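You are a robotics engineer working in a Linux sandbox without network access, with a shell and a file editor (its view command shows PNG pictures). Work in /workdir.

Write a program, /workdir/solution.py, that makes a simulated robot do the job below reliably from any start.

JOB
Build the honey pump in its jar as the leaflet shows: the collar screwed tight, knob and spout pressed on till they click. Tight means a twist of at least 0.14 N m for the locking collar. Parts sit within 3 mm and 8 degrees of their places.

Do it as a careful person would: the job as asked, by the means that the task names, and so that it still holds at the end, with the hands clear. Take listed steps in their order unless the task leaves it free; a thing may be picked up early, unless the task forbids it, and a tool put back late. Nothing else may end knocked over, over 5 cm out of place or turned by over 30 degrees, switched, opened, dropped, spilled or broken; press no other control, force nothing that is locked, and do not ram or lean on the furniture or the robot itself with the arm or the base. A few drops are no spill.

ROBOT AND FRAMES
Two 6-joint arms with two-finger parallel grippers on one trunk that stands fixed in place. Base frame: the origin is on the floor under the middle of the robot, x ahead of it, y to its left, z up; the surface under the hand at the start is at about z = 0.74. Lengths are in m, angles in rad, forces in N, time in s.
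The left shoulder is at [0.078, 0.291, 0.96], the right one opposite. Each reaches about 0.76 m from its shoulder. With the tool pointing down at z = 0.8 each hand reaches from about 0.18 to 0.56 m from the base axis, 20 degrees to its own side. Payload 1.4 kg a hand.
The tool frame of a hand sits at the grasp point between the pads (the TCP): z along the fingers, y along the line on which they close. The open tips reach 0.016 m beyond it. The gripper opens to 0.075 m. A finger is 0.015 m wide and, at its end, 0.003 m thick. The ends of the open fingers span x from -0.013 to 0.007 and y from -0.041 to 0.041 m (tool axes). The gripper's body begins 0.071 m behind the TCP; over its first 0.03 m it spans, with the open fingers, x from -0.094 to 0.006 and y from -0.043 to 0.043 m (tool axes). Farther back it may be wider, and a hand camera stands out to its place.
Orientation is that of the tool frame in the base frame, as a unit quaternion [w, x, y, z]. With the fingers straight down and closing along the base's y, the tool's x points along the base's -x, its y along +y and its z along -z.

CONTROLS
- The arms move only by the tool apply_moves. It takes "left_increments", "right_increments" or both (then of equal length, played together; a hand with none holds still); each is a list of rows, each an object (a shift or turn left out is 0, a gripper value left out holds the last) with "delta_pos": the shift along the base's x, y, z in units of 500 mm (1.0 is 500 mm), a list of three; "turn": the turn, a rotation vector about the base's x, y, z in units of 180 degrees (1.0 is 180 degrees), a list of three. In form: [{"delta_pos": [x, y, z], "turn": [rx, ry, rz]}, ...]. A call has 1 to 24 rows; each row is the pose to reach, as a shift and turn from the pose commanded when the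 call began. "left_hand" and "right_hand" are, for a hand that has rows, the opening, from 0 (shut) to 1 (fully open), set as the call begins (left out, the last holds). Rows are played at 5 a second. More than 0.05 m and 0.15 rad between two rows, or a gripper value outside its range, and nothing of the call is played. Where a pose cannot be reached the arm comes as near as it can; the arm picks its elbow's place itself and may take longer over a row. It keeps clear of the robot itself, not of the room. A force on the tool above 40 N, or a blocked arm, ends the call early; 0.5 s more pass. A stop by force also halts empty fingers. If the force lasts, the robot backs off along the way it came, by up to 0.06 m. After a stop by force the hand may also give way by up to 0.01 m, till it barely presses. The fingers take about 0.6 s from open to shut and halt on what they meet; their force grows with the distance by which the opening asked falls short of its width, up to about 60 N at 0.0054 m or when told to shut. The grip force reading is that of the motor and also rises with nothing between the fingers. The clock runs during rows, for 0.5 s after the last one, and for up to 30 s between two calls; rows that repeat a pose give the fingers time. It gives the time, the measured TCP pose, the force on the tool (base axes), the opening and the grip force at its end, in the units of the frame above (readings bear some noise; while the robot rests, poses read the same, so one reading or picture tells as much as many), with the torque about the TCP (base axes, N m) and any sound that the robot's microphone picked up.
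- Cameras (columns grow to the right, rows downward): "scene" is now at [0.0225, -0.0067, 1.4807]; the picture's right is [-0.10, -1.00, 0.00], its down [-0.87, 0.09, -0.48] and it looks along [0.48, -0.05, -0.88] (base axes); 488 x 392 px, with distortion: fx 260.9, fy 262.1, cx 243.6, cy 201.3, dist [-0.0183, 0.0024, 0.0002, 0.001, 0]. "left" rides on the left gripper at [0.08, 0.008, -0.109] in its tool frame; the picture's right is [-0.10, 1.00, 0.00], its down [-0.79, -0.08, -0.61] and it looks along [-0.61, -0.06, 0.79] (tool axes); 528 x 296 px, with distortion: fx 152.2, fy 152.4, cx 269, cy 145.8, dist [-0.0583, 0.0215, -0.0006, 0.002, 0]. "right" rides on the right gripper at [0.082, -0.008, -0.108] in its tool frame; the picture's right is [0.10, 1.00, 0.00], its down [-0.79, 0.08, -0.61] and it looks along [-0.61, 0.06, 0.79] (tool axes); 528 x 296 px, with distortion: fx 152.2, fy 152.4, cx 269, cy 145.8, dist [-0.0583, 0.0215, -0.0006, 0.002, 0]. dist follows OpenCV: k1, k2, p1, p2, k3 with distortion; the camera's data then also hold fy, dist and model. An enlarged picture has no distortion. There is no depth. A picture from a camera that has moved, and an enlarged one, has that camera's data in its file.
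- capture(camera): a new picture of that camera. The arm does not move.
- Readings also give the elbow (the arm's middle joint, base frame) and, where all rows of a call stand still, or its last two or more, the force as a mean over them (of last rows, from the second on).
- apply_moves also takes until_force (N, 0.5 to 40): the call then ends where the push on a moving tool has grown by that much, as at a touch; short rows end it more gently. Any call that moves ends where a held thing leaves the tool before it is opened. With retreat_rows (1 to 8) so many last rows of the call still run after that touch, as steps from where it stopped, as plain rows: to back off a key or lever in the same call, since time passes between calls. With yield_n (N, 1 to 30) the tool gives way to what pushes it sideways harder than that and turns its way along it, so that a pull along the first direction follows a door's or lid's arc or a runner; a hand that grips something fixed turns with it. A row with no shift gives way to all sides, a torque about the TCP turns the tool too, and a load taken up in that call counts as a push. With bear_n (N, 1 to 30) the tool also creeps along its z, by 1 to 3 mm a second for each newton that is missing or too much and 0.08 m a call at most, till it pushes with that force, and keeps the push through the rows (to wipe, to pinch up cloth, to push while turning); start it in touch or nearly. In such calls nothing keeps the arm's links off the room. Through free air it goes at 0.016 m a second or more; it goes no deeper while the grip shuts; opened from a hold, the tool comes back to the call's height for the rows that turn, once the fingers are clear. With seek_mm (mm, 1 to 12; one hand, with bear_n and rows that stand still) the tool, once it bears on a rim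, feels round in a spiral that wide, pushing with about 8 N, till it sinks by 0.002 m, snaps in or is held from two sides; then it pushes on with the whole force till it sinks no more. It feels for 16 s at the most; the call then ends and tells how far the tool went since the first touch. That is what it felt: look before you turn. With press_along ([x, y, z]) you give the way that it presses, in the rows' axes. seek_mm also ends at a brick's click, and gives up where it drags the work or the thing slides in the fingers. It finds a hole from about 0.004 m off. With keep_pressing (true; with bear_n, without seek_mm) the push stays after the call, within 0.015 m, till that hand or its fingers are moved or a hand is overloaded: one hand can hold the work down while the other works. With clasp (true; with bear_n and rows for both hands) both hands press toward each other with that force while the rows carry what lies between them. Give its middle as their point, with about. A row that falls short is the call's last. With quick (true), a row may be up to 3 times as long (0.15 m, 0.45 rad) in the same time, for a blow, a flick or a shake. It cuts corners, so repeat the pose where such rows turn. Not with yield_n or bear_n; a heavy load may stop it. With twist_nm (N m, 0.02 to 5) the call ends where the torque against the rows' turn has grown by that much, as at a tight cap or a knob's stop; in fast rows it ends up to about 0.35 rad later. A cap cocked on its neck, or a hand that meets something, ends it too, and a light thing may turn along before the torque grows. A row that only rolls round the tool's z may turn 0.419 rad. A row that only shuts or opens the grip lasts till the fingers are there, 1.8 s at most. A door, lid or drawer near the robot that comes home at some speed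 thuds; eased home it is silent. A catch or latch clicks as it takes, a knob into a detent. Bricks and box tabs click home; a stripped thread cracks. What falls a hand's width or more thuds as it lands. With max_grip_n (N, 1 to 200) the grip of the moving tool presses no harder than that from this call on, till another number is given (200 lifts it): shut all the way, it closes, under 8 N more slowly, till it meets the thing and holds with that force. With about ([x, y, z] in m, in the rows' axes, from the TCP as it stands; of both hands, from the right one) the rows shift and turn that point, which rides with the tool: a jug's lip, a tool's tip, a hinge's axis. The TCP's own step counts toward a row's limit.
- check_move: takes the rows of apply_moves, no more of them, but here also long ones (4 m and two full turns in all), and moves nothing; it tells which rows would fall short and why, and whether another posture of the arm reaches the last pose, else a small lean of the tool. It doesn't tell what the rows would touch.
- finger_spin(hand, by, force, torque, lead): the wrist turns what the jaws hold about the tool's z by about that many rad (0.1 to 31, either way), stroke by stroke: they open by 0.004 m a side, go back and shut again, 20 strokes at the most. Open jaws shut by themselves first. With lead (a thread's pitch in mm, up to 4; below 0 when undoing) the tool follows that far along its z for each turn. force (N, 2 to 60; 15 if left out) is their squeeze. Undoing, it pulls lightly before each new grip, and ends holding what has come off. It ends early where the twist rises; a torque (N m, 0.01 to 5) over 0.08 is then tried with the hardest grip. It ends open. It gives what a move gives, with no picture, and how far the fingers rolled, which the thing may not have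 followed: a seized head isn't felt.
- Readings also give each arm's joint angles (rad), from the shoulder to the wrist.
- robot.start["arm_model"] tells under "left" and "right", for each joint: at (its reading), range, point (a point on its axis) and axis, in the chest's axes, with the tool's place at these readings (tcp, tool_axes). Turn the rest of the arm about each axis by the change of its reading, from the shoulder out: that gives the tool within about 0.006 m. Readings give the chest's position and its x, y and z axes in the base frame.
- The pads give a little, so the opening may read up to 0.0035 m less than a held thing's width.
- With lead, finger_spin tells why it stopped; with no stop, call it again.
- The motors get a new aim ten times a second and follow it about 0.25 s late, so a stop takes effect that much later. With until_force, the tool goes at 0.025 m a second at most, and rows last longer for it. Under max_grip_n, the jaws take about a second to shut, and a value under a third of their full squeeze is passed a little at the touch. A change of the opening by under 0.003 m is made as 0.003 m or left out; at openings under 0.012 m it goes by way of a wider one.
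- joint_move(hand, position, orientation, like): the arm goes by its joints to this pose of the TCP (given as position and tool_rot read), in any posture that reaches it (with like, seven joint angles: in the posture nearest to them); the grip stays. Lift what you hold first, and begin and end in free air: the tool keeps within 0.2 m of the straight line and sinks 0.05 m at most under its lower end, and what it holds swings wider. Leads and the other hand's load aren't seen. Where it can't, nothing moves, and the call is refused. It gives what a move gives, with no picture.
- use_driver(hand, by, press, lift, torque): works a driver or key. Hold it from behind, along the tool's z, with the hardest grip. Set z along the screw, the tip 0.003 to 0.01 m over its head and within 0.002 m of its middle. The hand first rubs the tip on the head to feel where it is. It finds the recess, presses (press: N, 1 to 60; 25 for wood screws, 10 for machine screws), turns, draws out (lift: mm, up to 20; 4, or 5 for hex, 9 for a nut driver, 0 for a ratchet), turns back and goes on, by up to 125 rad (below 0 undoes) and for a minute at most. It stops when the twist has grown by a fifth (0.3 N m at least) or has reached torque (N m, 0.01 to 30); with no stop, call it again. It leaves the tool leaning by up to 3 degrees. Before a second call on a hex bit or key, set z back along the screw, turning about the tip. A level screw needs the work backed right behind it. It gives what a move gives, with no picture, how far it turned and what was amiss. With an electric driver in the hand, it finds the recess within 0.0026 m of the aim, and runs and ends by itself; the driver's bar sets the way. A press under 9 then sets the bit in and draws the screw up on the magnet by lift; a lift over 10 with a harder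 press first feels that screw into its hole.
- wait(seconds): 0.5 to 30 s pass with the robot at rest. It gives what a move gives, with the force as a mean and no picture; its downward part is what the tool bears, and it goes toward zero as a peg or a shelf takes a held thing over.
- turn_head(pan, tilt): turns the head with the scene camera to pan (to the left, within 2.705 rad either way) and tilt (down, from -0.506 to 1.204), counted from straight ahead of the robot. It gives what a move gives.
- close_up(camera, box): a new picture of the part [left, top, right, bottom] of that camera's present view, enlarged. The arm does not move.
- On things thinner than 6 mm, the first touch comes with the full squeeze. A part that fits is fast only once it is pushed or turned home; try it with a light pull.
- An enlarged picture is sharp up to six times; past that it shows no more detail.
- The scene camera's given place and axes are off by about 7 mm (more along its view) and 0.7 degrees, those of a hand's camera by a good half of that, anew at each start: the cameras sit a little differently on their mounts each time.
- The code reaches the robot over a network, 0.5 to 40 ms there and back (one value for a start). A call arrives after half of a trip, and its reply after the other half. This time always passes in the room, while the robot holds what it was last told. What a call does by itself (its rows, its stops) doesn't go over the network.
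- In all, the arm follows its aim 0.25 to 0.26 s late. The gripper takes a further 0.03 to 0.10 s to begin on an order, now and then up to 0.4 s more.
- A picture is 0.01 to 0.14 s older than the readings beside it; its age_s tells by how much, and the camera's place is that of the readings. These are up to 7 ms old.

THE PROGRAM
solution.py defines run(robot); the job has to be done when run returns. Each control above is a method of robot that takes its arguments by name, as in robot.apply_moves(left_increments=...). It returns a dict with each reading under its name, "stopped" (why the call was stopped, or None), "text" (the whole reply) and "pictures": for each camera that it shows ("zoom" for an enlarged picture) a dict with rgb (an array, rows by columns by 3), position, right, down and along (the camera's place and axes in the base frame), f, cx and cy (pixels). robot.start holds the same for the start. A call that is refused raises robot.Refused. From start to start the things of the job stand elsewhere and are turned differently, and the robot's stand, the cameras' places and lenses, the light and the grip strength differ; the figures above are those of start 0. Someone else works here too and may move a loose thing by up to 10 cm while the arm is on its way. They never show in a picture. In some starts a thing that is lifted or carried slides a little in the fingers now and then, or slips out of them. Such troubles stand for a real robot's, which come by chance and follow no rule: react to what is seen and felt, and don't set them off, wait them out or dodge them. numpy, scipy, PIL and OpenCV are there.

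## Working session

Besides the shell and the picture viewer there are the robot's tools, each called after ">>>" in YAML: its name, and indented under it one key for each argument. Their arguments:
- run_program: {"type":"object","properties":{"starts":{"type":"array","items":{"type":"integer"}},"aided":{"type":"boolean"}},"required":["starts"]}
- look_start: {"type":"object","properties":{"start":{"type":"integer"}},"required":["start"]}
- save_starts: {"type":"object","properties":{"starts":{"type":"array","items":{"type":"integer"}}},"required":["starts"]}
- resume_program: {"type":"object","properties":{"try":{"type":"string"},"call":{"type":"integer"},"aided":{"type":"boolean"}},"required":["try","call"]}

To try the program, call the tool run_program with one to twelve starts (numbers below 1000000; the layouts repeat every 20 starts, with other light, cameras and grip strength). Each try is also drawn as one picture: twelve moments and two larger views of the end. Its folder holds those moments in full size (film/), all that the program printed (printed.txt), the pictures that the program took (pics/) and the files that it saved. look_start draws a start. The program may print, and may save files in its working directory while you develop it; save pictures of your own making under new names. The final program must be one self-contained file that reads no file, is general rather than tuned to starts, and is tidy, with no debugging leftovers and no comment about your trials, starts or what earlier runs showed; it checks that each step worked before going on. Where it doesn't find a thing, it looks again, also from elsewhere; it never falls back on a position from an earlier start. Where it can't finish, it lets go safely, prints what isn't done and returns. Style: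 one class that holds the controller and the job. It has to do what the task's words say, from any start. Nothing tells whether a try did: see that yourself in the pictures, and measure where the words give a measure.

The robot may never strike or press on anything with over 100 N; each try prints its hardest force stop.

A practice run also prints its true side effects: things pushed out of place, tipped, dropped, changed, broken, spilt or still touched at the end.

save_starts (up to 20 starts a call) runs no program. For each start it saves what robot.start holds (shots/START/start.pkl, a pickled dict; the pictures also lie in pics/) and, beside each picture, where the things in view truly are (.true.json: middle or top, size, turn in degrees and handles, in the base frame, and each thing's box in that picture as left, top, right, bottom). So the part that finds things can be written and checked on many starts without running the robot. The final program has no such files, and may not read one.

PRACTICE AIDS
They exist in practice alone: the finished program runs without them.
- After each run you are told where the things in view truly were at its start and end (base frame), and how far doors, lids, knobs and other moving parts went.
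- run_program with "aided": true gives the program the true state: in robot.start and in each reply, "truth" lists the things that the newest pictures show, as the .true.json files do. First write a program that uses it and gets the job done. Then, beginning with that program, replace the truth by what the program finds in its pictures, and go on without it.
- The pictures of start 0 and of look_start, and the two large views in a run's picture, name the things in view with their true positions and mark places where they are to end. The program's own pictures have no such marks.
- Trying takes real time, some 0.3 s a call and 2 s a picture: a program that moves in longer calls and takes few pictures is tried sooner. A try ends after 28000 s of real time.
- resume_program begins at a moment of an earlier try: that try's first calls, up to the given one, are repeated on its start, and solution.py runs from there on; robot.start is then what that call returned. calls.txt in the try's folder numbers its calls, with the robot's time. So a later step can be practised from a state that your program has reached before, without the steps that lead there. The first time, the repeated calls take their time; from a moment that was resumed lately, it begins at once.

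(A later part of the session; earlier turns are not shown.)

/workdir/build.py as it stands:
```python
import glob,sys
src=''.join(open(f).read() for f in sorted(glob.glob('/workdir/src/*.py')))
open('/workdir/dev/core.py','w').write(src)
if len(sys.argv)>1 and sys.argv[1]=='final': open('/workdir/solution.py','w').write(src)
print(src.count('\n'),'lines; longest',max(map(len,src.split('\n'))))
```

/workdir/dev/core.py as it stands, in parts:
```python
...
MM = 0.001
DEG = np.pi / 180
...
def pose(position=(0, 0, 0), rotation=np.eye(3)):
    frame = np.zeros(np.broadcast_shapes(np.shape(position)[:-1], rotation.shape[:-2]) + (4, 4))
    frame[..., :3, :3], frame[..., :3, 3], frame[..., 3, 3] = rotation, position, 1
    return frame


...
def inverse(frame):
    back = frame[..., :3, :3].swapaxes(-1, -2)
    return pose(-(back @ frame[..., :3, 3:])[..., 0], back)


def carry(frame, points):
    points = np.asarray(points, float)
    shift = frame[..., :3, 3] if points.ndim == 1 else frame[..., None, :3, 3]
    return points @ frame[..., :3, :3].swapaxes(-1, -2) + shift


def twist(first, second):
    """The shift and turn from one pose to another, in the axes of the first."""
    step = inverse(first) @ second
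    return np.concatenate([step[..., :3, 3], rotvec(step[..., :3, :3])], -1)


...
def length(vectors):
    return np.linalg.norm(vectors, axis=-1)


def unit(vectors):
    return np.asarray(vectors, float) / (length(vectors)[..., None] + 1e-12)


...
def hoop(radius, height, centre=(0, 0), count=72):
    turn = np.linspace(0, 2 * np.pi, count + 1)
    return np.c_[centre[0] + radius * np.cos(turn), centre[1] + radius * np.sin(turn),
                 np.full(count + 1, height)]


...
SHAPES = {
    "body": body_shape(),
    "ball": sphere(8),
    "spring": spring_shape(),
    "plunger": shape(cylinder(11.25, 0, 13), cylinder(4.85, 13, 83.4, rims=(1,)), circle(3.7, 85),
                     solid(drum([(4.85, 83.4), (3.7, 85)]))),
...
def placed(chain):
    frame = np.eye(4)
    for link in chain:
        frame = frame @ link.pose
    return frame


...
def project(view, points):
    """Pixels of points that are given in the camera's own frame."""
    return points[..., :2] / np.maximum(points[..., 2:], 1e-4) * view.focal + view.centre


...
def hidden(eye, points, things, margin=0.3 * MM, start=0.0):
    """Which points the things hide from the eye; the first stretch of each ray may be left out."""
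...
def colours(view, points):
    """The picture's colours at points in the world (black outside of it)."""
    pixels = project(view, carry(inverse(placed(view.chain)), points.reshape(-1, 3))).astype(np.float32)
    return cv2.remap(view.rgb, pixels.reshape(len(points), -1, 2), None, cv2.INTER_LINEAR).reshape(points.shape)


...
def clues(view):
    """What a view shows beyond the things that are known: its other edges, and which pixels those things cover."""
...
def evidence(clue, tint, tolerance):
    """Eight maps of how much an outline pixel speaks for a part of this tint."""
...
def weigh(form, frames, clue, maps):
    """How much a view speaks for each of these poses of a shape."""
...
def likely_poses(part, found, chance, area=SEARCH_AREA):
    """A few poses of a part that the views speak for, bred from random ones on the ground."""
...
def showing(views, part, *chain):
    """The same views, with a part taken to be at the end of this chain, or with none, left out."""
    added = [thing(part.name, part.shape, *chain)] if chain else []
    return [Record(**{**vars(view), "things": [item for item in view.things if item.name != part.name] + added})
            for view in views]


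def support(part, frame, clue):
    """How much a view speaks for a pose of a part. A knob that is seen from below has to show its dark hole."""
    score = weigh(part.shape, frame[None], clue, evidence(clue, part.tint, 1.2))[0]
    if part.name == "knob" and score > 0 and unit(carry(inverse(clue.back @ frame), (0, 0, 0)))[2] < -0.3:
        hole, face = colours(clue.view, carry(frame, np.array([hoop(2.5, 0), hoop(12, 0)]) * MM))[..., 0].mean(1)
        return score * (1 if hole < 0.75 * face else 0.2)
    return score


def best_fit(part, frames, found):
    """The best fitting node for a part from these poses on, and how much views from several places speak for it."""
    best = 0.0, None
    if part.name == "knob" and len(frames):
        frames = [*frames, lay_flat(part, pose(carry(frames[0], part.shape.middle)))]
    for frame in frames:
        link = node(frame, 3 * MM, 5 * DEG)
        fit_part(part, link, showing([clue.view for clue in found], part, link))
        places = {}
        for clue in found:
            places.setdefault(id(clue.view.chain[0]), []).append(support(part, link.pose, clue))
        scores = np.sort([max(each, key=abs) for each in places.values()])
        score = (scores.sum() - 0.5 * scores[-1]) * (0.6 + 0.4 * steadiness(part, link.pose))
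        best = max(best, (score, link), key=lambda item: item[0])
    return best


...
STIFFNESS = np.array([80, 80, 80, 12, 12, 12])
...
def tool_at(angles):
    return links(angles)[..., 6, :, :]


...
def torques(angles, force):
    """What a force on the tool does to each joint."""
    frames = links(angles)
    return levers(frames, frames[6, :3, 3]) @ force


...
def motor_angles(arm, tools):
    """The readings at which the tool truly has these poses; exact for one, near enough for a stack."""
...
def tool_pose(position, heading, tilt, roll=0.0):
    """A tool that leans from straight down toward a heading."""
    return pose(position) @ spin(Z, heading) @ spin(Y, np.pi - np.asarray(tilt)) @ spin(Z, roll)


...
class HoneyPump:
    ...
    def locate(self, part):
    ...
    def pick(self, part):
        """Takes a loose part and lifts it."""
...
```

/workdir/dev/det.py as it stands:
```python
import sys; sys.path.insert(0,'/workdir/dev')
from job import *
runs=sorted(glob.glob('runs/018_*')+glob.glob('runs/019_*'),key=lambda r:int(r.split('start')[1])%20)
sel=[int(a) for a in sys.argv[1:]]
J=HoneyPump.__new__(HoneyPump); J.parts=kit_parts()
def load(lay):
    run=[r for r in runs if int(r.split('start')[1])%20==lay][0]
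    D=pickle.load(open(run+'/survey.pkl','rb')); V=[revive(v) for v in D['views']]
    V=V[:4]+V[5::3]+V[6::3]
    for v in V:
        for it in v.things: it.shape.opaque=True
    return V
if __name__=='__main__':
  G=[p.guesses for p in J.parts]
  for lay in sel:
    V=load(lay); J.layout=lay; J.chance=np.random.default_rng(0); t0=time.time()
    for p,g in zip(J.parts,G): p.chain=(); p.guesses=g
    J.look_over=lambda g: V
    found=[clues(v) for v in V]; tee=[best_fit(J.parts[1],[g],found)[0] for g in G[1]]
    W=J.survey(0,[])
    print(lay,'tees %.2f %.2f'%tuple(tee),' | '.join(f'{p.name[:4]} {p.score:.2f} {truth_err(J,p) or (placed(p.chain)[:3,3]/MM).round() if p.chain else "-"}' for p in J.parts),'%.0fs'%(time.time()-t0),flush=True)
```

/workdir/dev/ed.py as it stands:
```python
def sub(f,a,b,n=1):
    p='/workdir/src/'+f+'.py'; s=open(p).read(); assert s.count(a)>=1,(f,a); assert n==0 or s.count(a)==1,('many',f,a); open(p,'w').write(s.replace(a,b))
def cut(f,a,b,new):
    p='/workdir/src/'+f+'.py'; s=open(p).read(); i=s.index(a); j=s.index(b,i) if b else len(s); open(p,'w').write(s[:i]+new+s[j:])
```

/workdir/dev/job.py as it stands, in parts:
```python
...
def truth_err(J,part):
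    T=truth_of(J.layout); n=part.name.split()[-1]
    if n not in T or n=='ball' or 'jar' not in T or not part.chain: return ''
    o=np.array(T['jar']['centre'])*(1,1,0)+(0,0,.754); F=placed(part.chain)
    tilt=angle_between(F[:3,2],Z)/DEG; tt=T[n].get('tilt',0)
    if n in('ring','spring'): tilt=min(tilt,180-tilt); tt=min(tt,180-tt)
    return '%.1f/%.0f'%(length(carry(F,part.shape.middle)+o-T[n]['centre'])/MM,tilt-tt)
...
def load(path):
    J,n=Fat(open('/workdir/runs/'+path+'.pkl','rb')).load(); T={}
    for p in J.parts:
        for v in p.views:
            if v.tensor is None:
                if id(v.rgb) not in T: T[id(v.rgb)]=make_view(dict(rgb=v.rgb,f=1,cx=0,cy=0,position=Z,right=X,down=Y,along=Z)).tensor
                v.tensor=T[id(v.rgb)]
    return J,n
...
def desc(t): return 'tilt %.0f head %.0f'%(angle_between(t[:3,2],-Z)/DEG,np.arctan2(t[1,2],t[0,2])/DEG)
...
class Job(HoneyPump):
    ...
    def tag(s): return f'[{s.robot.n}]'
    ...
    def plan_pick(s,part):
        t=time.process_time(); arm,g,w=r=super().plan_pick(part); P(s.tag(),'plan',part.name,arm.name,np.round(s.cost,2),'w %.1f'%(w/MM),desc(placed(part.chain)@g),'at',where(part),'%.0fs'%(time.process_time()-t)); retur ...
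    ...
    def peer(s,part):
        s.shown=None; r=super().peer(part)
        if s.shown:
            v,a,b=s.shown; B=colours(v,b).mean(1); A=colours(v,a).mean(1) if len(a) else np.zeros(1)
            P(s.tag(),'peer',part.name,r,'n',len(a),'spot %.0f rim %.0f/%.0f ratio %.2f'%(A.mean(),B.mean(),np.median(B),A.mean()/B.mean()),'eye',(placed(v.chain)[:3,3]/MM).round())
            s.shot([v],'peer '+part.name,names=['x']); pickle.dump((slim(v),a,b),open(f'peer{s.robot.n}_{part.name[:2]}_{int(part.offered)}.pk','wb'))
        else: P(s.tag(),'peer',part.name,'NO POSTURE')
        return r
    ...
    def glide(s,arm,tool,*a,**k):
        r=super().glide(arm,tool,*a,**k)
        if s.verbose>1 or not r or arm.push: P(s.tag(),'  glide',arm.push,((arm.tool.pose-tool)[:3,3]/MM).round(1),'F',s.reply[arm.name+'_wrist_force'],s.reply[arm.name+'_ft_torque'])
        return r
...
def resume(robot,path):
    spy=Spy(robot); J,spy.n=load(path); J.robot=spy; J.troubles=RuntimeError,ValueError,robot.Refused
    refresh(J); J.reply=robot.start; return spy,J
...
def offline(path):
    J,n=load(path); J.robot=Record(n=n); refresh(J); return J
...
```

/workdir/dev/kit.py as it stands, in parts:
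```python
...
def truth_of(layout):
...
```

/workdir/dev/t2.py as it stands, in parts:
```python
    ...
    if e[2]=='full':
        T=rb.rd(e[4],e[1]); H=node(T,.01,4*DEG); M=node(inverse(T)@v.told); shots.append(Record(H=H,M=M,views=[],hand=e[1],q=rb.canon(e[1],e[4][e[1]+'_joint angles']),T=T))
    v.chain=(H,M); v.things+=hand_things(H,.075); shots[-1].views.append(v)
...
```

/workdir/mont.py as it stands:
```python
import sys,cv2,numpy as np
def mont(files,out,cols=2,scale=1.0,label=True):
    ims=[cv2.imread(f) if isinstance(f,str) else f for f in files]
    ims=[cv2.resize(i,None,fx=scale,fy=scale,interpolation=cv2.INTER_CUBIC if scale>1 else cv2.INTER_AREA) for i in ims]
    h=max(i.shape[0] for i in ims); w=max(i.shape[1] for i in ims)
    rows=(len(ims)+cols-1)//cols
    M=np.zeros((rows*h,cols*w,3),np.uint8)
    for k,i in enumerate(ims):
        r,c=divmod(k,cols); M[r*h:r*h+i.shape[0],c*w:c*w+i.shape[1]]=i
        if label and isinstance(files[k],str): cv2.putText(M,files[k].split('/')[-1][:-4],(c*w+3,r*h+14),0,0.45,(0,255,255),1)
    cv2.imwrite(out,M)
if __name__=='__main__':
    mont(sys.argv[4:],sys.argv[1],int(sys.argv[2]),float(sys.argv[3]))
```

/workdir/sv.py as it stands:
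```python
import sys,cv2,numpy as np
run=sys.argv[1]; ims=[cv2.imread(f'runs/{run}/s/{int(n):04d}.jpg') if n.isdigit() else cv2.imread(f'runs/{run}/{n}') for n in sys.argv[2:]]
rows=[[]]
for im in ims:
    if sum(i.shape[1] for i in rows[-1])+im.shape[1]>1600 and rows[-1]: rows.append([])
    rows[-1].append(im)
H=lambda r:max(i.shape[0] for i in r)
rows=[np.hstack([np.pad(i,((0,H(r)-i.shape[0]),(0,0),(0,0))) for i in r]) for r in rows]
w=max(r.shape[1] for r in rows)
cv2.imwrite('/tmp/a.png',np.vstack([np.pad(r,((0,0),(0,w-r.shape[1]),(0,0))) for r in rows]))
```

View /tmp/a.png

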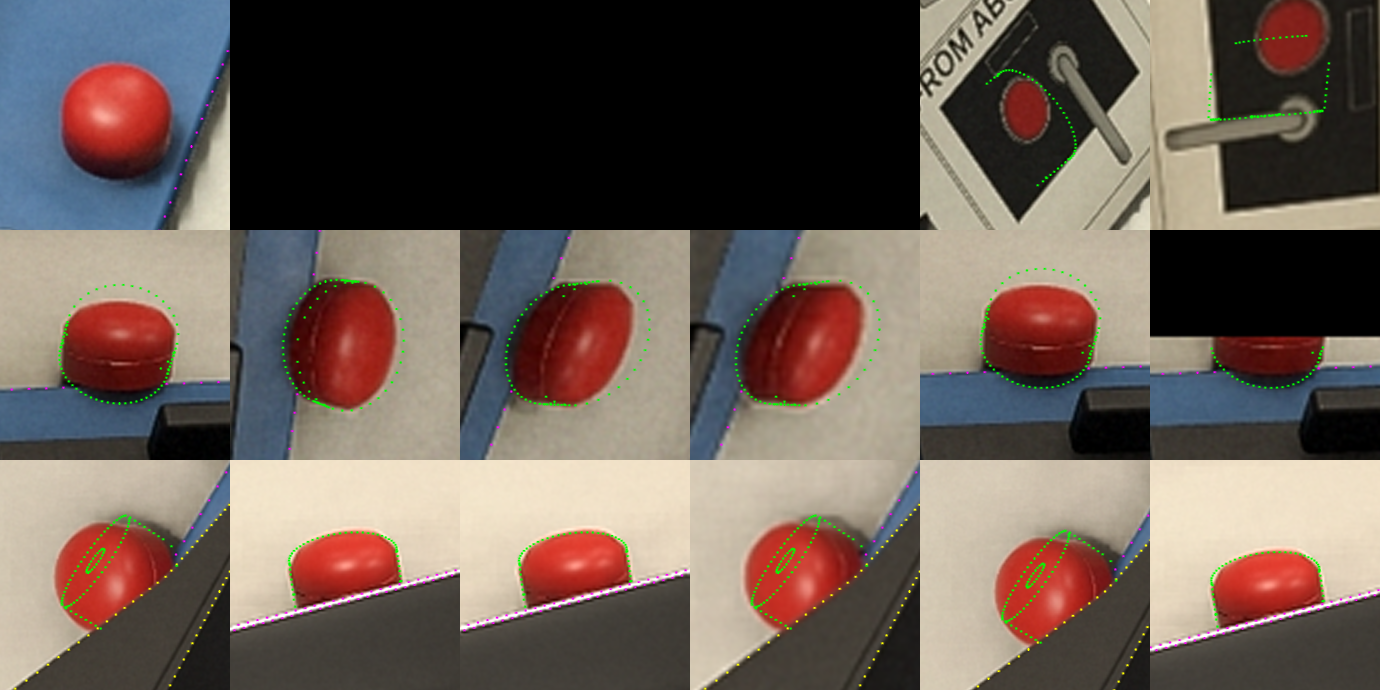

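```bash
cd /workdir && cat > /tmp/t.py <<'E'
import sys; sys.path.insert(0,'/workdir/dev')
from kit import *
P=('jar','body','ball','spring','plunger','lid','collar','ring','knob','spout')
for lay in range(20):
    T=truth_of(lay); o=np.array(T['jar']['centre'])*(1,1,0)+(0,0,.754)
    print(lay,' | '.join(f"{k} {((np.array(t['centre'])-o)*1000).round().astype(int).tolist()} {t.get('yaw')}"+(str(t['size']) if lay==0 else '') for k,t in T.items() if k not in P))
E
python3 /tmp/t.py | cut -c1-400; python3 - <<'E'
import sys; sys.path.insert(0,'/workdir')
import cv2,numpy as np
ims=[cv2.resize(cv2.imread(f'/workdir/shots/{s}/pics/000_scene.png'),(390,313)) for s in (17,37,5,9,14,3,13,19)]
cv2.imwrite('/tmp/a.png',np.vstack([np.hstack(ims[:4]),np.hstack(ims[4:])]))
E
```

```text
Traceback (most recent call last):
  File "/tmp/t.py", line 6, in <module>
    print(lay,' | '.join(f"{k} {((np.array(t['centre'])-o)*1000).round().astype(int).tolist()} {t.get('yaw')}"+(str(t['size']) if lay==0 else '') for k,t in T.items() if k not in P))
              ~~~~~~~~~~^^^^^^^^^^^^^^^^^^^^^^^^^^^^^^^^^^^^^^^^^^^^^^^^^^^^^^^^^^^^^^^^^^^^^^^^^^^^^^^^^^^^^^^^^^^^^^^^^^^^^^^^^^^^^^^^^^^^^^^^^^^^^^^^^^^^^^^^^^^^^^^^^^^^^^^^^^^^^
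  File "/tmp/t.py", line 6, in <genexpr>
    print(lay,' | '.join(f"{k} {((np.array(t['centre'])-o)*1000).round().astype(int).tolist()} {t.get('yaw')}"+(str(t['size']) if lay==0 else '') for k,t in T.items() if k not in P))
                                                                                                                    ~^^^^^^^^
KeyError: 'size'
```

View /tmp/a.png

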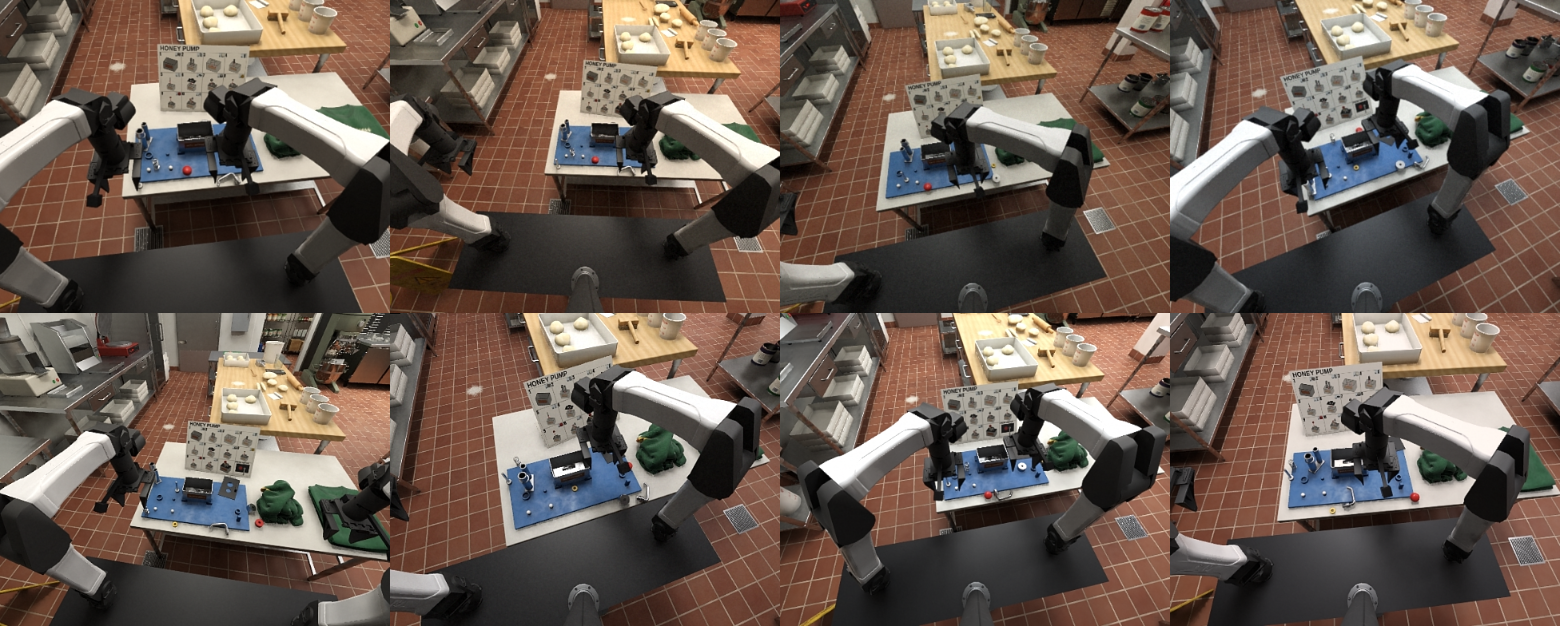

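```bash
cd /workdir && python3 - <<'E'
import sys; sys.path.insert(0,'dev')
from ed import *
cut('d_wfind','def support','def best_fit','''def knob_likeness(view, frame):
    """How well red fills the knob's outline and ends there; seen from below, it has to show its dark hole."""
    camera, corners = placed(view.chain), carry(frame, SHAPES["knob"].corners)
    middle = carry(frame, SHAPES["knob"].middle)
    rim = corners[cv2.convexHull(np.float32(project(view, carry(inverse(camera), corners))), returnPoints=False)[:, 0]]
    rim = rim[~hidden(camera[:3, 3], rim, view.things, start=50 * MM)]
    if not len(rim):
        return 0.0
    red, green, _ = np.moveaxis(colours(view, middle + np.multiply.outer((0.88, 1.12), rim - middle)), 2, 0)
    inside, outside = red > 1.5 * green
    hole, face = colours(view, carry(frame, np.array([hoop(2.5, 0), hoop(12, 0)]) * MM))[..., 0].mean(1)
    holeless = unit(camera[:3, 3] - middle) @ frame[:3, 2] < -0.3 and hole > 0.75 * face
    return (inside & ~outside).mean() * (0.2 if holeless else 1)


def support(part, frame, clue):
    """How much a view speaks for a pose of a part."""
    score = weigh(part.shape, frame[None], clue, evidence(clue, part.tint, 1.2))[0]
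    return score * knob_likeness(clue.view, frame) ** 2 if part.name == "knob" and score > 0 else score


''')
E
python3 build.py; cat > /tmp/k.py <<'E'
import sys; sys.path.insert(0,'/workdir/dev')
from det import *
import job
p=J.parts[8]
def test(V,lay,tag):
    J.layout=lay; out=[]
    found=[clues(v) for v in showing(V,p)]
    for seed in range(2):
        s,l=best_fit(p,likely_poses(p,found,np.random.default_rng(seed)),found); p.chain=(l,) if l else ()
        out.append('%.2f %s'%(s,truth_err(J,p)))
    print(tag,lay,out,np.round([knob_likeness(c.view,l.pose) for c in found if support(p,l.pose,c)],2) if l else '',flush=True)
for st in ('041_start9/find_parts','041_start0/find_parts','041_start1/find_parts','041_start3/find_parts'):
    K=offline(st); test(K.kit.knob.views,K.layout,'st')
for lay in range(20):
    try: V=load(lay)
    except IndexError: continue
    test(V,lay,'')
E
export OMP_NUM_THREADS=1 OPENBLAS_NUM_THREADS=1; time python3 /tmp/k.py
```

```text
1879 lines; longest 126
st 9 ['0.75 0.7/0', '0.75 0.7/0'] [1.   1.   1.   0.82 0.08 0.87]
st 0 ['0.93 0.7/0', '0.93 0.7/0'] [0.3 1.  1.  0.8 1. ]
st 1 ['0.79 2.3/-9', '0.78 2.2/-10'] [0.61 1.   0.64 0.9 ]
st 3 ['1.08 2.0/0', '1.08 2.0/0'] [1. 1. 1.]
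 0 ['0.44 0.6/0', '0.48 0.6/0'] [0.36 1.   1.   0.75 0.95]
 1 ['0.26 2.7/-12', '0.28 2.1/-16'] [0.67 1.  ]
 2 ['0.27 2.4/-0', '0.27 3.1/0'] [1.  1.  0.9]
 3 ['1.85 1.3/0', '1.83 1.3/0'] [1. 1. 1. 1. 1. 1.]
 4 ['0.44 1.2/0', '0.44 1.3/0'] [1.   1.   0.35]
 5 ['1.19 0.8/0', '1.16 0.8/0'] [1.   0.55 1.   0.55]
 6 ['0.43 1.2/0', '0.44 1.2/0'] [0.55 1.   1.  ]
 7 ['0.53 2.6/9', '0.53 2.6/9'] [1.   0.69 0.33 1.   1.  ]
 8 ['0.73 2.2/4', '0.63 4.1/71'] [0.3  1.   1.   0.47 0.62 1.   0.54]
 9 ['0.40 1.6/9', '0.40 1.6/9'] [1.   1.   1.   0.71 1.  ]
 10 ['1.89 0.7/0', '1.90 0.7/0'] [0.85 0.85 0.95 1.   1.   1.  ]
 11 ['0.75 2.0/-3', '0.72 2.0/-3'] [1. 1. 1.]
 12 ['1.79 1.1/0', '1.77 1.1/0'] [1. 1. 1. 1. 1.]
 13 ['0.86 1.7/-0', '0.86 1.7/-0'] [0.78 1.   0.95 0.95 0.29]
 14 ['1.90 1.8/-0', '1.91 1.8/-0'] [1. 1. 1. 1. 1.]
 15 ['1.94 0.8/0', '1.98 0.8/0'] [1. 1. 1. 1. 1. 1. 1.]
 16 ['1.67 0.8/0', '1.69 0.8/0'] [1. 1. 1. 1. 1.]
 17 ['0.25 7.2/82', '0.26 7.7/82'] [1.   0.32]
 18 ['1.12 0.5/4', '1.11 0.6/4'] [0.38 1.   1.   1.   1.   1.  ]
 19 ['1.14 0.9/4', '1.18 1.0/4'] [1. 1. 1. 1.]
real	1m38.690s
user	1m37.822s
sys	0m0.851s
```

```bash
cd /workdir && python3 build.py && grep -n "def knob_likeness" src/d_wfind.py && cat solution.py
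./lg 041_start9 234 300 | head -40
```

```text
1879 lines; longest 126
180:def knob_likeness(view, frame):
import sys; sys.path.insert(0,'/workdir/dev')
from job import *
def run(robot): play(robot,references=True,most=4)
[234] peer second ball True n 0 spot 0 rim 167/184 ratio 0.00 eye [1. -24. 279.]
[234] DONE install_second_ball t=0
[237] peer spring True n 0 spot 0 rim 167/180 ratio 0.00 eye [-3. 19. 286.]
[240] confirm spring right 0.39 0.7/0 [0. 0.2 55. 2.6 180. -0.]
[240] plan spring left [2.25 0.82] w 22.0 tilt 60 head -62 at [105.4 104.9 0.] [0. -0. 1.] 1s
[245] confirm spring left 0.32 0.8/0 [-0.1 -0.1 0. -0. -0. 1.3]
[254] line_up 8 [6.1 -0.8 -0.2] -> [4.4 -3.5 10.5]
[263] line_up 8 [7.9 -1.1 11.3] -> [6.8 -5.2 16.2]
[265] grasp 22.0 -> 21.5 14N
[269] measure spring slip [-1.1 -0.1 0.5 0.8 1. 1.] at [105.6 108. 29.7] [0.7 -1.7] agree [0.6 0.58]
[269] put spring left tilt 62 head -59 30.0 cost 0.6
[276] measure spring slip [-0.5 -0.3 1.1 0.4 0.8 0.3] at [1.3 22. 134.4] [0.8 -1.8] agree [0.55 0.59 0.44] host [0.2 0.7 4.9] [-0.2 -0.1 -0.]
[285] line_up 8 [2.2 -0.2 -1.3] -> [0.9 -1.6 1.9]
[290] measure spring slip [0. -0. 0. 0.6 -0.3 0.2] at [1.1 19.5 124.4] [-0.2 0.6] agree [0.54 0.58 0.5] host [0.2 0.8 4.9] [-0.2 -0.1 0.2]
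[293] line_up 3 [1.1 -1.6 2.6] -> [2.6 -1.3 8.]
[293] TROUBLE install_spring RuntimeError('the left hand has met something') line_up < align < put < install
[299] set_down True [-142.2 73.7 -1.2] [-0. -0.01 1.] ()
```

```bash
cd /workdir && cat > /tmp/t.py <<'E'
import sys; sys.path.insert(0,'/workdir/dev')
from job import *
J=offline('041_start9/second_ball'); p=J.kit.spring
arm,g,w=J.plan_pick(p); T=placed(p.chain)@g
for b in (45,27,0): print(motor_angles(arm,T@pose(-b*MM*Z)))
E
python3 /tmp/t.py; sed -n '246,263p' runs/041_start9/calls.txt | cut -c1-260
```

```text
[234] plan spring left [2.21 0.78] w 22.0 tilt 60 head -48 at [105.6 104.9  55. ] [ 0. -0. -1.] 3s
[-0.5119  0.9583  1.3944 -0.2324 -0.2923  0.1439]
[-0.5216  1.0311  1.2885 -0.2013 -0.2841  0.1384]
[-0.5352  1.1503  1.104  -0.1387 -0.2726  0.1308]
246 422.3 s apply_moves
247 424.0 s apply_moves
248 425.8 s apply_moves
249 427.5 s apply_moves
250 429.3 s apply_moves
251 431.0 s apply_moves
252 432.8 s apply_moves
253 434.5 s apply_moves
254 436.3 s apply_moves
255 438.0 s apply_moves
256 439.8 s apply_moves
257 441.5 s apply_moves
258 443.2 s apply_moves
259 445.0 s apply_moves
260 446.7 s apply_moves
261 448.5 s apply_moves
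262 450.2 s apply_moves
263 452.0 s apply_moves
```

```bash
cd /workdir && ./lg 041_start0 670 810 170 | grep -v line_up; python3 sv.py 041_start0 $(grep -E "measure spout|watch spout" runs/041_start0/log.txt | sed 's/\].*//; s/\[//' | awk '$1>705 && $1<730' | tr '\n' ' ')
```

```text
[674] confirm spout left 0.26 3.1/-2 [0.2 0.1 0.2 0.9 0.1 1.8]
[674] plan spout right [2.74 1.09] w 25.0 tilt 13 head 130 at [-216.3 14.2 -2.7] [-41.5 83.5 -96.9] 0s
[679] confirm spout right 0.20 3.0/-1 [-0.1 -0.2 -0.1 -0.6 0.1 0.1]
[684] grasp 25.0 -> 23.5 58N
[688] measure spout slip [0.8 0. -3.3 -0.1 1.7 0.2] at [-215.1 16.2 40.7] [47.2 -31.4] agree [0.73 0.65]
[688] put spout right tilt 69 head 90 17.0 cost 1.2
[696] measure spout slip [-2.5 -0.1 3.5 -3.3 3.7 -1.7] at [-1.2 -22.5 146.9] [-0.3 3.9] agree [0.65 0.57 0.55] host [-0.4 0.1 4.] [-0.1 -0. -0.7]
[705] measure spout slip [-0.2 0.3 -0.1 -0.5 0.1 -0.2] at [-1. -26.8 128.4] [0.2 0.2] agree [0.63 0.62 0.52] host [-0.9 0.2 4.1] [-0.1 -0. -1.3]
[711] measure spout slip [0. -0. 0.3 0. -0.3 0.1] at [-1.7 -26.2 127.8] [0.2 -0.1] agree [0.6 0.58 0.52] host [-1. -0. 4.1] [-0.1 -0. -1.4]
[713] in, offset [0.8 0.3 -11.8] helpers 1
[714] glide 8 [-0.7 1.4 4.9] F [-0.5, -2.7, 10.3] [0.08, 0.07, -0.01]
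[715] glide 12 [-0.9 1.2 5.] F [0.9, 0.1, 13.5] [0.16, 0.15, -0.03]
[716] glide 16 [-1.3 1.5 4.9] F [0.5, -0.2, 17.3] [0.2, 0.18, -0.06]
[717] glide 20 [-2.5 1.4 4.2] F [1.6, 1.6, 20.7] [0.3, 0.21, -0.04]
[718] glide 24 [-3.2 1.1 2.] F [1.9, 1.0, 23.0] [0.3, 0.25, -0.04]
[719] !! ['stops so far: 1', 'stopped in row 3 (right hand): the arm was blocked (hand on something outside); the commanded pose is now the '] 
[719] glide 28 [0.3 4.7 17.1] F [-0.3, -2.6, 0.7] [-0.03, 0.01, 0.02]
[727] watch spout 0.65 [-1.2 -25.4 110.4] [1.5 -3.3 -1.8] [0.71 0.63 0.62]
[727] TROUBLE install_spout RuntimeError('the spout is not home') install
[736] watch spout 0.69 [-1. -25.9 110.2] [-2.5 -3.2 -1.6] [0.7 0.69]
[740] watch spout 0.72 [-0.8 -25.9 109.6] [-2.4 -3.1 -1.6] [0.73 0.71]
[740] plan spout right [2.14 0.89] w 10.6 tilt 56 head -3 at [-0.8 -25.9 109.6] [-2.4 -3.1 -1.6] 0s
[745] watch spout 0.72 [-0.6 -26.1 109.7] [0.6 -3.3 -2.6] [0.72 0.]
[753] grasp 10.6 -> 11.1 60N
[757] measure spout slip [-1.4 0.6 8.6 0.8 -4.7 -1.5] at [6.9 -27.6 142.9] [-7.5 1.8] agree [0.57 0.]
[757] put spout right tilt 48 head -0 17.0 cost 0.6
[764] measure spout slip [-5.3 -0.1 -5.2 -1.4 14.2 -0.5] at [-12. -24.8 151.1] [14.3 -0.6] agree [0.32 0.48 0.] host [-0.7 0.1 4.1] [-0.1 -0. -1.]
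[775] measure spout slip [4.5 -0.2 -3. 0.1 -9.5 0.5] at [-2.2 -26.2 128.2] [-9.5 0.4] agree [0.56 0.62 0.] host [-0.8 -0.1 4.1] [-0.1 -0. -1.2]
[784] measure spout slip [-0.1 -0.6 0.1 0. -0.1 0.8] at [-0.8 -26.8 129.5] [-0.3 -0.9] agree [0.57 0.72 0.] host [-1.1 0.2 4.1] [-0.1 -0. -1.5]
[793] measure spout slip [0.2 0.1 -0.3 -0.1 0.1 0.1] at [-2.1 -24.1 128.9] [0.1 -0.3] agree [0.57 0.69 0.] host [-1.1 0.1 4.1] [-0.1 -0. -1.5]
[796] in, offset [0.4 0.3 -14.] helpers 1
[797] glide 8 [-0.2 0.3 1.8] F [-1.8, -1.4, 9.3] [-0.01, -0.07, -0.02]
[798] glide 12 [0.3 0.6 1.4] F [-1.8, -0.4, 13.4] [0.01, -0.08, -0.03]
[799] glide 16 [-0.4 2.7 1.3] F [-2.8, -1.3, 18.5] [0.09, -0.04, 0.12]
[807] watch spout 0.63 [-1.2 -25.8 109.4] [-0.1 -1.1 -1.7] [0.66 0.61 0.]
[807] DONE install_spout t=0
```

View /tmp/a.png

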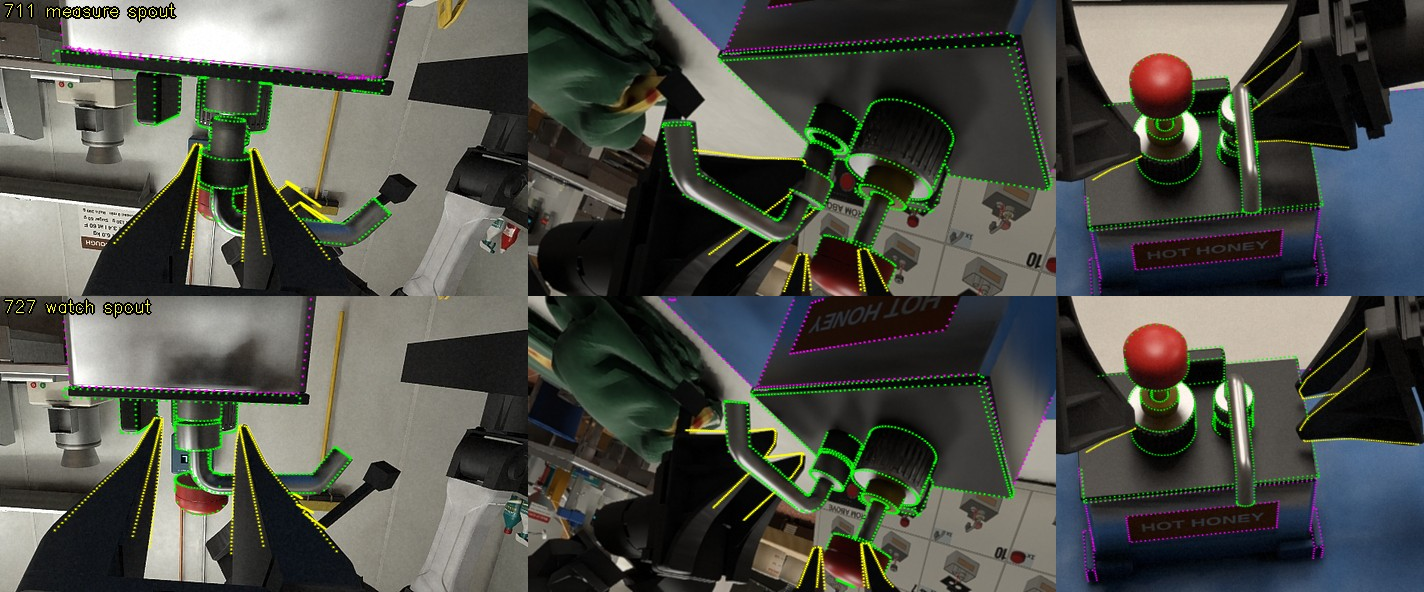

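```bash
cd /workdir && cat > /tmp/t.py <<'E'
import sys; sys.path.insert(0,'/workdir/dev')
from job import *
J=offline('041_start0/knob'); arm=J.arms[1]
def show(q,pushes):
    print(q.round(2),desc(tool_at(q)))
    for F in pushes:
        d=torques(q,-F*Z)/STIFFNESS; t=twist(tool_at(q),tool_at(q+d)); print('  ',F,d.round(2),'shift %.0f turn %.2f'%(length(t[:3])/MM,length(t[3:])))
show(motor_angles(arm,tool_pose((0,-.03,.115),90*DEG,69*DEG)),(24,28))
show(motor_angles(arm,tool_pose((-.005,-.026,.135),0,48*DEG)),(20,36))
try:
    J,n=load('039_start3/spout_on'); arm=[a for a in J.arms if a.part][0]; show(arm.angles,(30,36))
except Exception as e: print(repr(e))
E
python3 /tmp/t.py; grep -n "blocked" runs/041_start0/printed.txt runs/041_start0/calls.txt | head -3
cat > solution.py <<'E'
import sys; sys.path.insert(0,'/workdir/dev')
from job import *
import job
class Dbg(Job):
    def drive(s,arm,route,pace=1.0,**o):
        r=super().drive(arm,route,pace,**o)
        if getattr(s,'dbg',0):
            P(s.tag(),arm.name,'want',arm.wanted.round(3),'err',((arm.angles-arm.wanted)*1000).round(),'aim',((arm.aim-arm.wanted)*1000).round(),'trim',(arm.trim*1000).round(),'F',s.reply[arm.name+'_wrist_force'],s.reply[arm.name+'_ft_torque'],s.reply[arm.name+'_joint angles'])
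        return r
def run(robot):
    job.LOG[0]=open('log.txt','w')
    spy,J=resume(robot,'041_start9/second_ball'); J.__class__=Dbg; J.references=True; J.verbose=1
    p=J.kit.spring; J.peer(p); J.locate(p); J.dbg=1
    try: J.pick(p)
    except Exception as e: P(repr(e))
    P(J.reply['text'])
E
```

```text
[ 0.26  0.57  1.88  0.06  1.09 -0.92] tilt 68 head 88
   24 [ 0.    0.13  0.09  0.17 -0.21  0.  ] shift 129 turn 0.44
   28 [ 0.    0.15  0.1   0.2  -0.25  0.  ] shift 150 turn 0.52
[ 0.7   0.35  1.94  0.09 -0.53  0.54] tilt 51 head -1
   20 [ 0.    0.11  0.09  0.22  0.08 -0.  ] shift 130 turn 0.43
   36 [ 0.    0.2   0.16  0.39  0.14 -0.  ] shift 224 turn 0.77
[0.04 0.66 1.96 0.49 1.11 1.63] tilt 63 head 91
   30 [ 0.    0.13  0.07  0.02 -0.42  0.  ] shift 130 turn 0.47
   36 [ 0.    0.15  0.08  0.02 -0.5   0.  ] shift 155 turn 0.57
```

>>> resume_program:
  try: "041_start9"
  call: 234

```text
start 9: the program ran to its end; ended at 457 s after 32 calls; force stops 0; side effects: hp spring is still touched; picture: runs/042_start9/film.png
truly, at the start (base frame, m): pump body middle [0.41, 0.084, 0.81], turned 174.0 degrees; valve ball middle [0.39, 0.02, 0.768], turned -90.0 degrees; valve ball middle [0.39, -0.07, 0.768], turned -90.0 degrees; pump spring middle [0.62, -0.08, 0.781], turned -118.0 degrees; pump plunger middle [0.431, -0.006, 0.796], turned 148.0 degrees; jar lid middle [0.564, -0.38, 0.768], turned 127.0 degrees; portion ring middle [0.425, -0.136, 0.759], turned -97.0 degrees; locking collar middle [0.356, -0.33, 0.767], turned -176.0 degrees; pump knob middle [0.645, -0.233, 0.752], turned 101.0 degrees; pump spout middle [0.346, -0.449, 0.754], turned -147.0 degrees; honey jar middle [0.515, -0.185, 0.799], turned -90.0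 degrees; pump board middle [0.485, -0.185, 0.77], turned -90.0 degrees
truly, at the end (base frame, m): pump body middle [0.516, -0.184, 0.814], turned -90.0 degrees; pump spring middle [0.62, -0.078, 0.807], turned -118.0 degrees; pump plunger middle [0.431, -0.006, 0.796], turned 148.0 degrees; jar lid middle [0.564, -0.38, 0.768], turned 127.0 degrees; portion ring middle [0.425, -0.136, 0.759], turned -97.0 degrees; locking collar middle [0.356, -0.33, 0.767], turned -176.0 degrees; pump knob middle [0.645, -0.233, 0.752], turned 101.0 degrees; pump spout middle [0.346, -0.449, 0.754], turned -147.0 degrees; honey jar middle [0.515, -0.185, 0.799], turned -90.0 degrees; pump board middle [0.485, -0.185, 0.77], turned -90.0 degrees; pump leaflet middle [0.837, -0.147, 0.873], turned -87.0 degrees; green staff t-shirt middle [0.5, -0.605, 0.784], its own corners (two of the hem, then the upper outer ends) [[0.404, -0.623, 0.742], [0.515, -0.589, 0.741], [0.406, -0.703, 0.749], [0.424, -0.543, 0.741]], the middle of its top edge [0.606, -0.635, 0.746], 12% lying open
```

```bash
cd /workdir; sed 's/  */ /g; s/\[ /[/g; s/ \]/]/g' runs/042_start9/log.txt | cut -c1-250
```

```text
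[237] peer spring False n 73 spot 114 rim 151/167 ratio 0.75 eye [-1. 18. 285.]
[240] confirm spring right 0.37 0.7/0 [-0.1 0.1 -0. 0. -0. 6.3]
[240] plan spring left [2.17 0.74] w 22.0 tilt 60 head -55 at [105.5 105. 55.] [0. -0. -1.] 1s
[241] left want [0.81 0.062 1.547 1.383 -0.002 0.01] err [-9. 24. -22. 6. -12. 4.] aim [4. -17. 8. 11. 8. 6.] trim [0. -2. -3. 1. 0. 0.] F [1.5, 1.1, 0.1] [0.01, -0.01, -0.01] [-0.801, 0.086, 0.0, 1.524, 1.389, 1.557, -0.016]
[242] right want [-0.81 0.062 1.547 1.383 0.002 -0.01] err [7. -6. -2. -2. -0. 7.] aim [-4. -17. 8. 11. 8. -6.] trim [0. -2. -3. 1. 0. 0.] F [1.4, -0.1, 0.8] [-0.03, 0.03, -0.05] [-0.803, 0.056, 0.0, 1.543, 1.382, 1.569, -0.003]
[243] left want [-0.478 0.985 1.334 -0.173 -0.415 0.226] err [-0. 25. -49. 28. -13. 17.] aim [-4. 13. -14. -9. -8. 6.] trim [0. -2. -3. 1. 0. 0.] F [-2.0, 1.3, 0.5] [0.03, 0.04, 0.02] [0.478, 1.009, 0.0, 1.286, -0.145, 1.143, -0.243]
[245] confirm spring left 0.25 0.9/0 [0.2 -0.2 0. -0. -0. 3.3]
[246] left want [-0.479 1.075 1.187 -0.105 -0.465 0.261] err [1. 32. -75. 52. -17. 18.] aim [-4. 13. -14. 11. -8. 6.] trim [0. -2. -3. 1. 0. 0.] F [-1.8, 1.4, 0.3] [-0.01, -0.04, 0.03] [0.478, 1.107, 0.0, 1.114, -0.054, 1.089, -0.279]
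[247] left want [-0.478 1.075 1.188 -0.105 -0.465 0.261] err [3. 5. -30. 18. -2. 8.] aim [-4. -6. 19. -20. 18. -17.] trim [-0. -21. 30. -30. 10. -11.] F [-1.1, 0.4, 0.4] [0.01, 0.02, -0.05] [0.475, 1.08, 0.0, 1.157, -0.086, 1.103, -0.271]
[248] left want [-0.476 1.075 1.188 -0.104 -0.465 0.259] err [6. 0. -30. 13. -7. 10.] aim [-4. -6. 19. -20. 18. -17.] trim [-0. -21. 30. -30. 10. -11.] F [-0.5, -0.5, 0.9] [0.02, -0.01, 0.0] [0.471, 1.075, 0.0, 1.161, -0.094, 1.1, -0.269]
[249] left want [-0.476 1.075 1.188 -0.104 -0.465 0.259] err [2. 4. -33. 20. -2. 9.] aim [-7. -6. 19. -20. 23. -23.] trim [-3. -21. 30. -30. 15. -17.] F [-3.2, 1.3, 1.1] [-0.03, -0.02, -0.03] [0.473, 1.079, 0.0, 1.155, -0.084, 1.103, -0.269]
[250] left want [-0.478 1.075 1.188 -0.104 -0.465 0.259] err [4. 6. -30. 11. -2. 6.] aim [-7. -6. 19. -20. 23. -23.] trim [-3. -21. 30. -30. 15. -17.] F [-2.9, 1.3, 0.9] [-0.02, -0.01, 0.01] [0.475, 1.08, 0.0, 1.157, -0.094, 1.105, -0.265]
[251] left want [-0.479 1.075 1.188 -0.104 -0.465 0.259] err [-0. 4. -29. 15. 4. 2.] aim [-10. -10. 19. -20. 24. -26.] trim [-6. -25. 30. -30. 16. -20.] F [-2.5, 2.2, 0.7] [-0.04, -0.05, -0.07] [0.478, 1.08, 0.0, 1.161, -0.091, 1.108, -0.262]
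[252] left want [-0.479 1.075 1.188 -0.104 -0.465 0.259] err [-0. -4. -30. 14. -1. 2.] aim [-10. -12. 19. -20. 21. -28.] trim [-6. -27. 30. -30. 13. -22.] F [-2.2, 0.4, -0.5] [0.01, -0.04, 0.01] [0.478, 1.072, 0.0, 1.157, -0.093, 1.105, -0.26]
[253] left want [-0.479 1.075 1.188 -0.104 -0.465 0.259] err [-1. 3. -35. 17. 0. 2.] aim [-10. -10. 19. -20. 22. -29.] trim [-6. -25. 30. -30. 14. -23.] F [-1.2, 1.9, 0.1] [0.0, -0.02, -0.04] [0.48, 1.079, 0.0, 1.152, -0.086, 1.105, -0.26]
[254] left want [-0.479 1.075 1.188 -0.104 -0.465 0.259] err [-2. -1. -30. 18. 5. -4.] aim [-9. -12. 19. -20. 22. -30.] trim [-5. -27. 30. -30. 14. -24.] F [-2.2, 1.2, 1.2] [0.0, -0.01, -0.08] [0.48, 1.073, 0.0, 1.161, -0.089, 1.11, -0.255]
[254] line_up 8 [5.1 -4.7 1.6] -> [4.3 -2.9 8.9]
[255] left want [-0.5 1.194 1.003 -0.046 -0.447 0.245] err [-1. 3. -41. 19. 1. -2.] aim [-9. -12. 19. -20. 22. -30.] trim [-5. -27. 30. -30. 14. -24.] F [-3.4, 1.8, 0.7] [0.0, -0.02, 0.0] [0.501, 1.199, 0.0, 0.96, -0.024, 1.124, -0.243]
[256] left want [-0.5 1.194 1.003 -0.046 -0.447 0.245] err [-0. -0. -33. 12. -0. -2.] aim [-9. -14. 19. -20. 22. -29.] trim [-5. -29. 30. -30. 14. -23.] F [-3.3, 1.3, 0.3] [-0.04, -0.04, -0.03] [0.501, 1.196, 0.0, 0.969, -0.033, 1.122, -0.244]
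[257] left want [-0.5 1.194 1.003 -0.045 -0.447 0.245] err [-0. -0. -34. 14. -2. 2.] aim [-9. -14. 19. -20. 22. -27.] trim [-5. -29. 30. -30. 14. -21.] F [-2.3, 0.7, 0.8] [-0.06, -0.03, -0.02] [0.501, 1.196, 0.0, 0.969, -0.033, 1.121, -0.246]
[258] left want [-0.5 1.194 1.003 -0.045 -0.447 0.248] err [0. -2. -33. 10. -5. 1.] aim [-9. -14. 19. -20. 22. -27.] trim [-5. -29. 30. -30. 14. -21.] F [-2.7, 1.3, 0.4] [-0.01, -0.02, -0.04] [0.501, 1.194, 0.0, 0.969, -0.035, 1.119, -0.248]
[259] left want [-0.5 1.194 1.003 -0.045 -0.447 0.248] err [-0. 4. -34. 7. -3. 0.] aim [-9. -12. 19. -20. 25. -28.] trim [-5. -27. 30. -30. 17. -22.] F [-3.0, 1.2, 1.3] [-0.02, -0.05, -0.02] [0.501, 1.197, 0.0, 0.97, -0.037, 1.121, -0.248]
[260] left want [-0.5 1.194 1.003 -0.045 -0.447 0.247] err [-1. 1. -36. 18. -0. 1.] aim [-8. -15. 19. -20. 27. -28.] trim [-4. -30. 30. -30. 19. -22.] F [-3.2, 1.6, 1.4] [-0.07, 0.0, -0.06] [0.501, 1.194, 0.0, 0.972, -0.033, 1.124, -0.248]
[261] left want [-0.5 1.195 1.003 -0.045 -0.447 0.247] err [0. 1. -37. 11. 3. -1.] aim [-8. -15. 19. -20. 27. -29.] trim [-4. -30. 30. -30. 19. -23.] F [-3.4, 2.1, 1.1] [0.01, -0.04, -0.02] [0.501, 1.196, 0.0, 0.965, -0.033, 1.129, -0.246]
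[262] left want [-0.5 1.195 1.003 -0.045 -0.447 0.247] err [-1. 10. -53. 25. 2. -3.] aim [-8. -15. 19. -20. 25. -29.] trim [-4. -30. 30. -30. 17. -23.] F [-2.2, 1.4, 1.4] [0.0, -0.02, -0.05] [0.501, 1.206, 0.0, 0.949, -0.021, 1.126, -0.243]
[263] left want [-0.5 1.195 1.003 -0.045 -0.447 0.245] err [2. -1. -47. 19. 2. -3.] aim [-8. -15. 19. -20. 24. -28.] trim [-4. -30. 30. -30. 16. -22.] F [0.3, -0.1, 0.2] [0.02, 0.01, 0.01] [0.497, 1.196, 0.0, 0.951, -0.021, 1.122, -0.244]
[263] line_up 8 [5.6 -3.6 11.1] -> [7.8 -4.3 16.6]
[264] left want [-0.5 1.195 1.003 -0.045 -0.447 0.245] err [1. 0. -50. 23. 0. -4.] aim [-8. -15. 19. -20. 24. -28.] trim [-4. -30. 30. -30. 16. -22.] F [0.3, -0.1, 0.7] [0.03, -0.01, -0.01] [0.499, 1.196, 0.0, 0.953, -0.023, 1.124, -0.241]
[265] left want [-0.5 1.195 1.003 -0.045 -0.447 0.245] err [0. 1. -51. 24. 0. -4.] aim [-8. -15. 19. -20. 24. -28.] trim [-4. -30. 30. -30. 16. -22.] F [-0.2, 0.2, 1.1] [0.01, 0.02, -0.02] [0.499, 1.196, 0.0, 0.953, -0.023, 1.124, -0.241]
[265] grasp 22.0 -> 21.7 14N
[266] left want [-0.499 1.121 0.984 0.048 -0.448 0.246] err [-1. 24. -60. 29. 4. -4.] aim [-8. -45. 19. -20. 24. -28.] trim [-4. -30. 30. -30. 16. -22.] F [-0.3, -0.1, -1.2] [-0.06, -0.01, -0.01] [0.499, 1.145, 0.0, 0.925, 0.077, 1.126, -0.243]
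time_s: 456.5
left_position: [0.6207, -0.0772, 0.8445]
left_tool_rot: [0.437, 0.409, 0.761, -0.252]
left_wrist_force: [-0.3, -0.1, -1.2]
left_ft_torque: [-0.06, -0.01, -0.01]
left_width: 0.0217
left_grasp_force: 13.6
left_joint angles: [0.499, 1.145, 0.0, 0.925, 0.077, 1.126, -0.243]
left_elbow: [0.289, 0.175, 1.0688]
right_position: [0.2503, -0.4983, 1.0318]
right_tool_rot: [0.072, 0.389, 0.918, -0.03]
right_wrist_force: [0.2, -0.2, -0.8]
right_ft_torque: [-0.01, 0.02, -0.01]
right_width: 0.0239
right_grasp_force: 0.0
right_joint angles: [-0.806, 0.054, 0.0, 1.548, 1.384, 1.569, -0.005]
right_elbow: [0.084, -0.325, 1.2239]
left joints allow a turn about the tool's z of: [1.745, -2.269]
chest position: [-0.0001, 0.0, 0.9599]
chest axes: [[1.0, 0.0, 0.0], [0.0, 1.0, 0.0], [0.0, 0.0, 1.0]]
head pan, tilt: [-0.38, 1.004]
```

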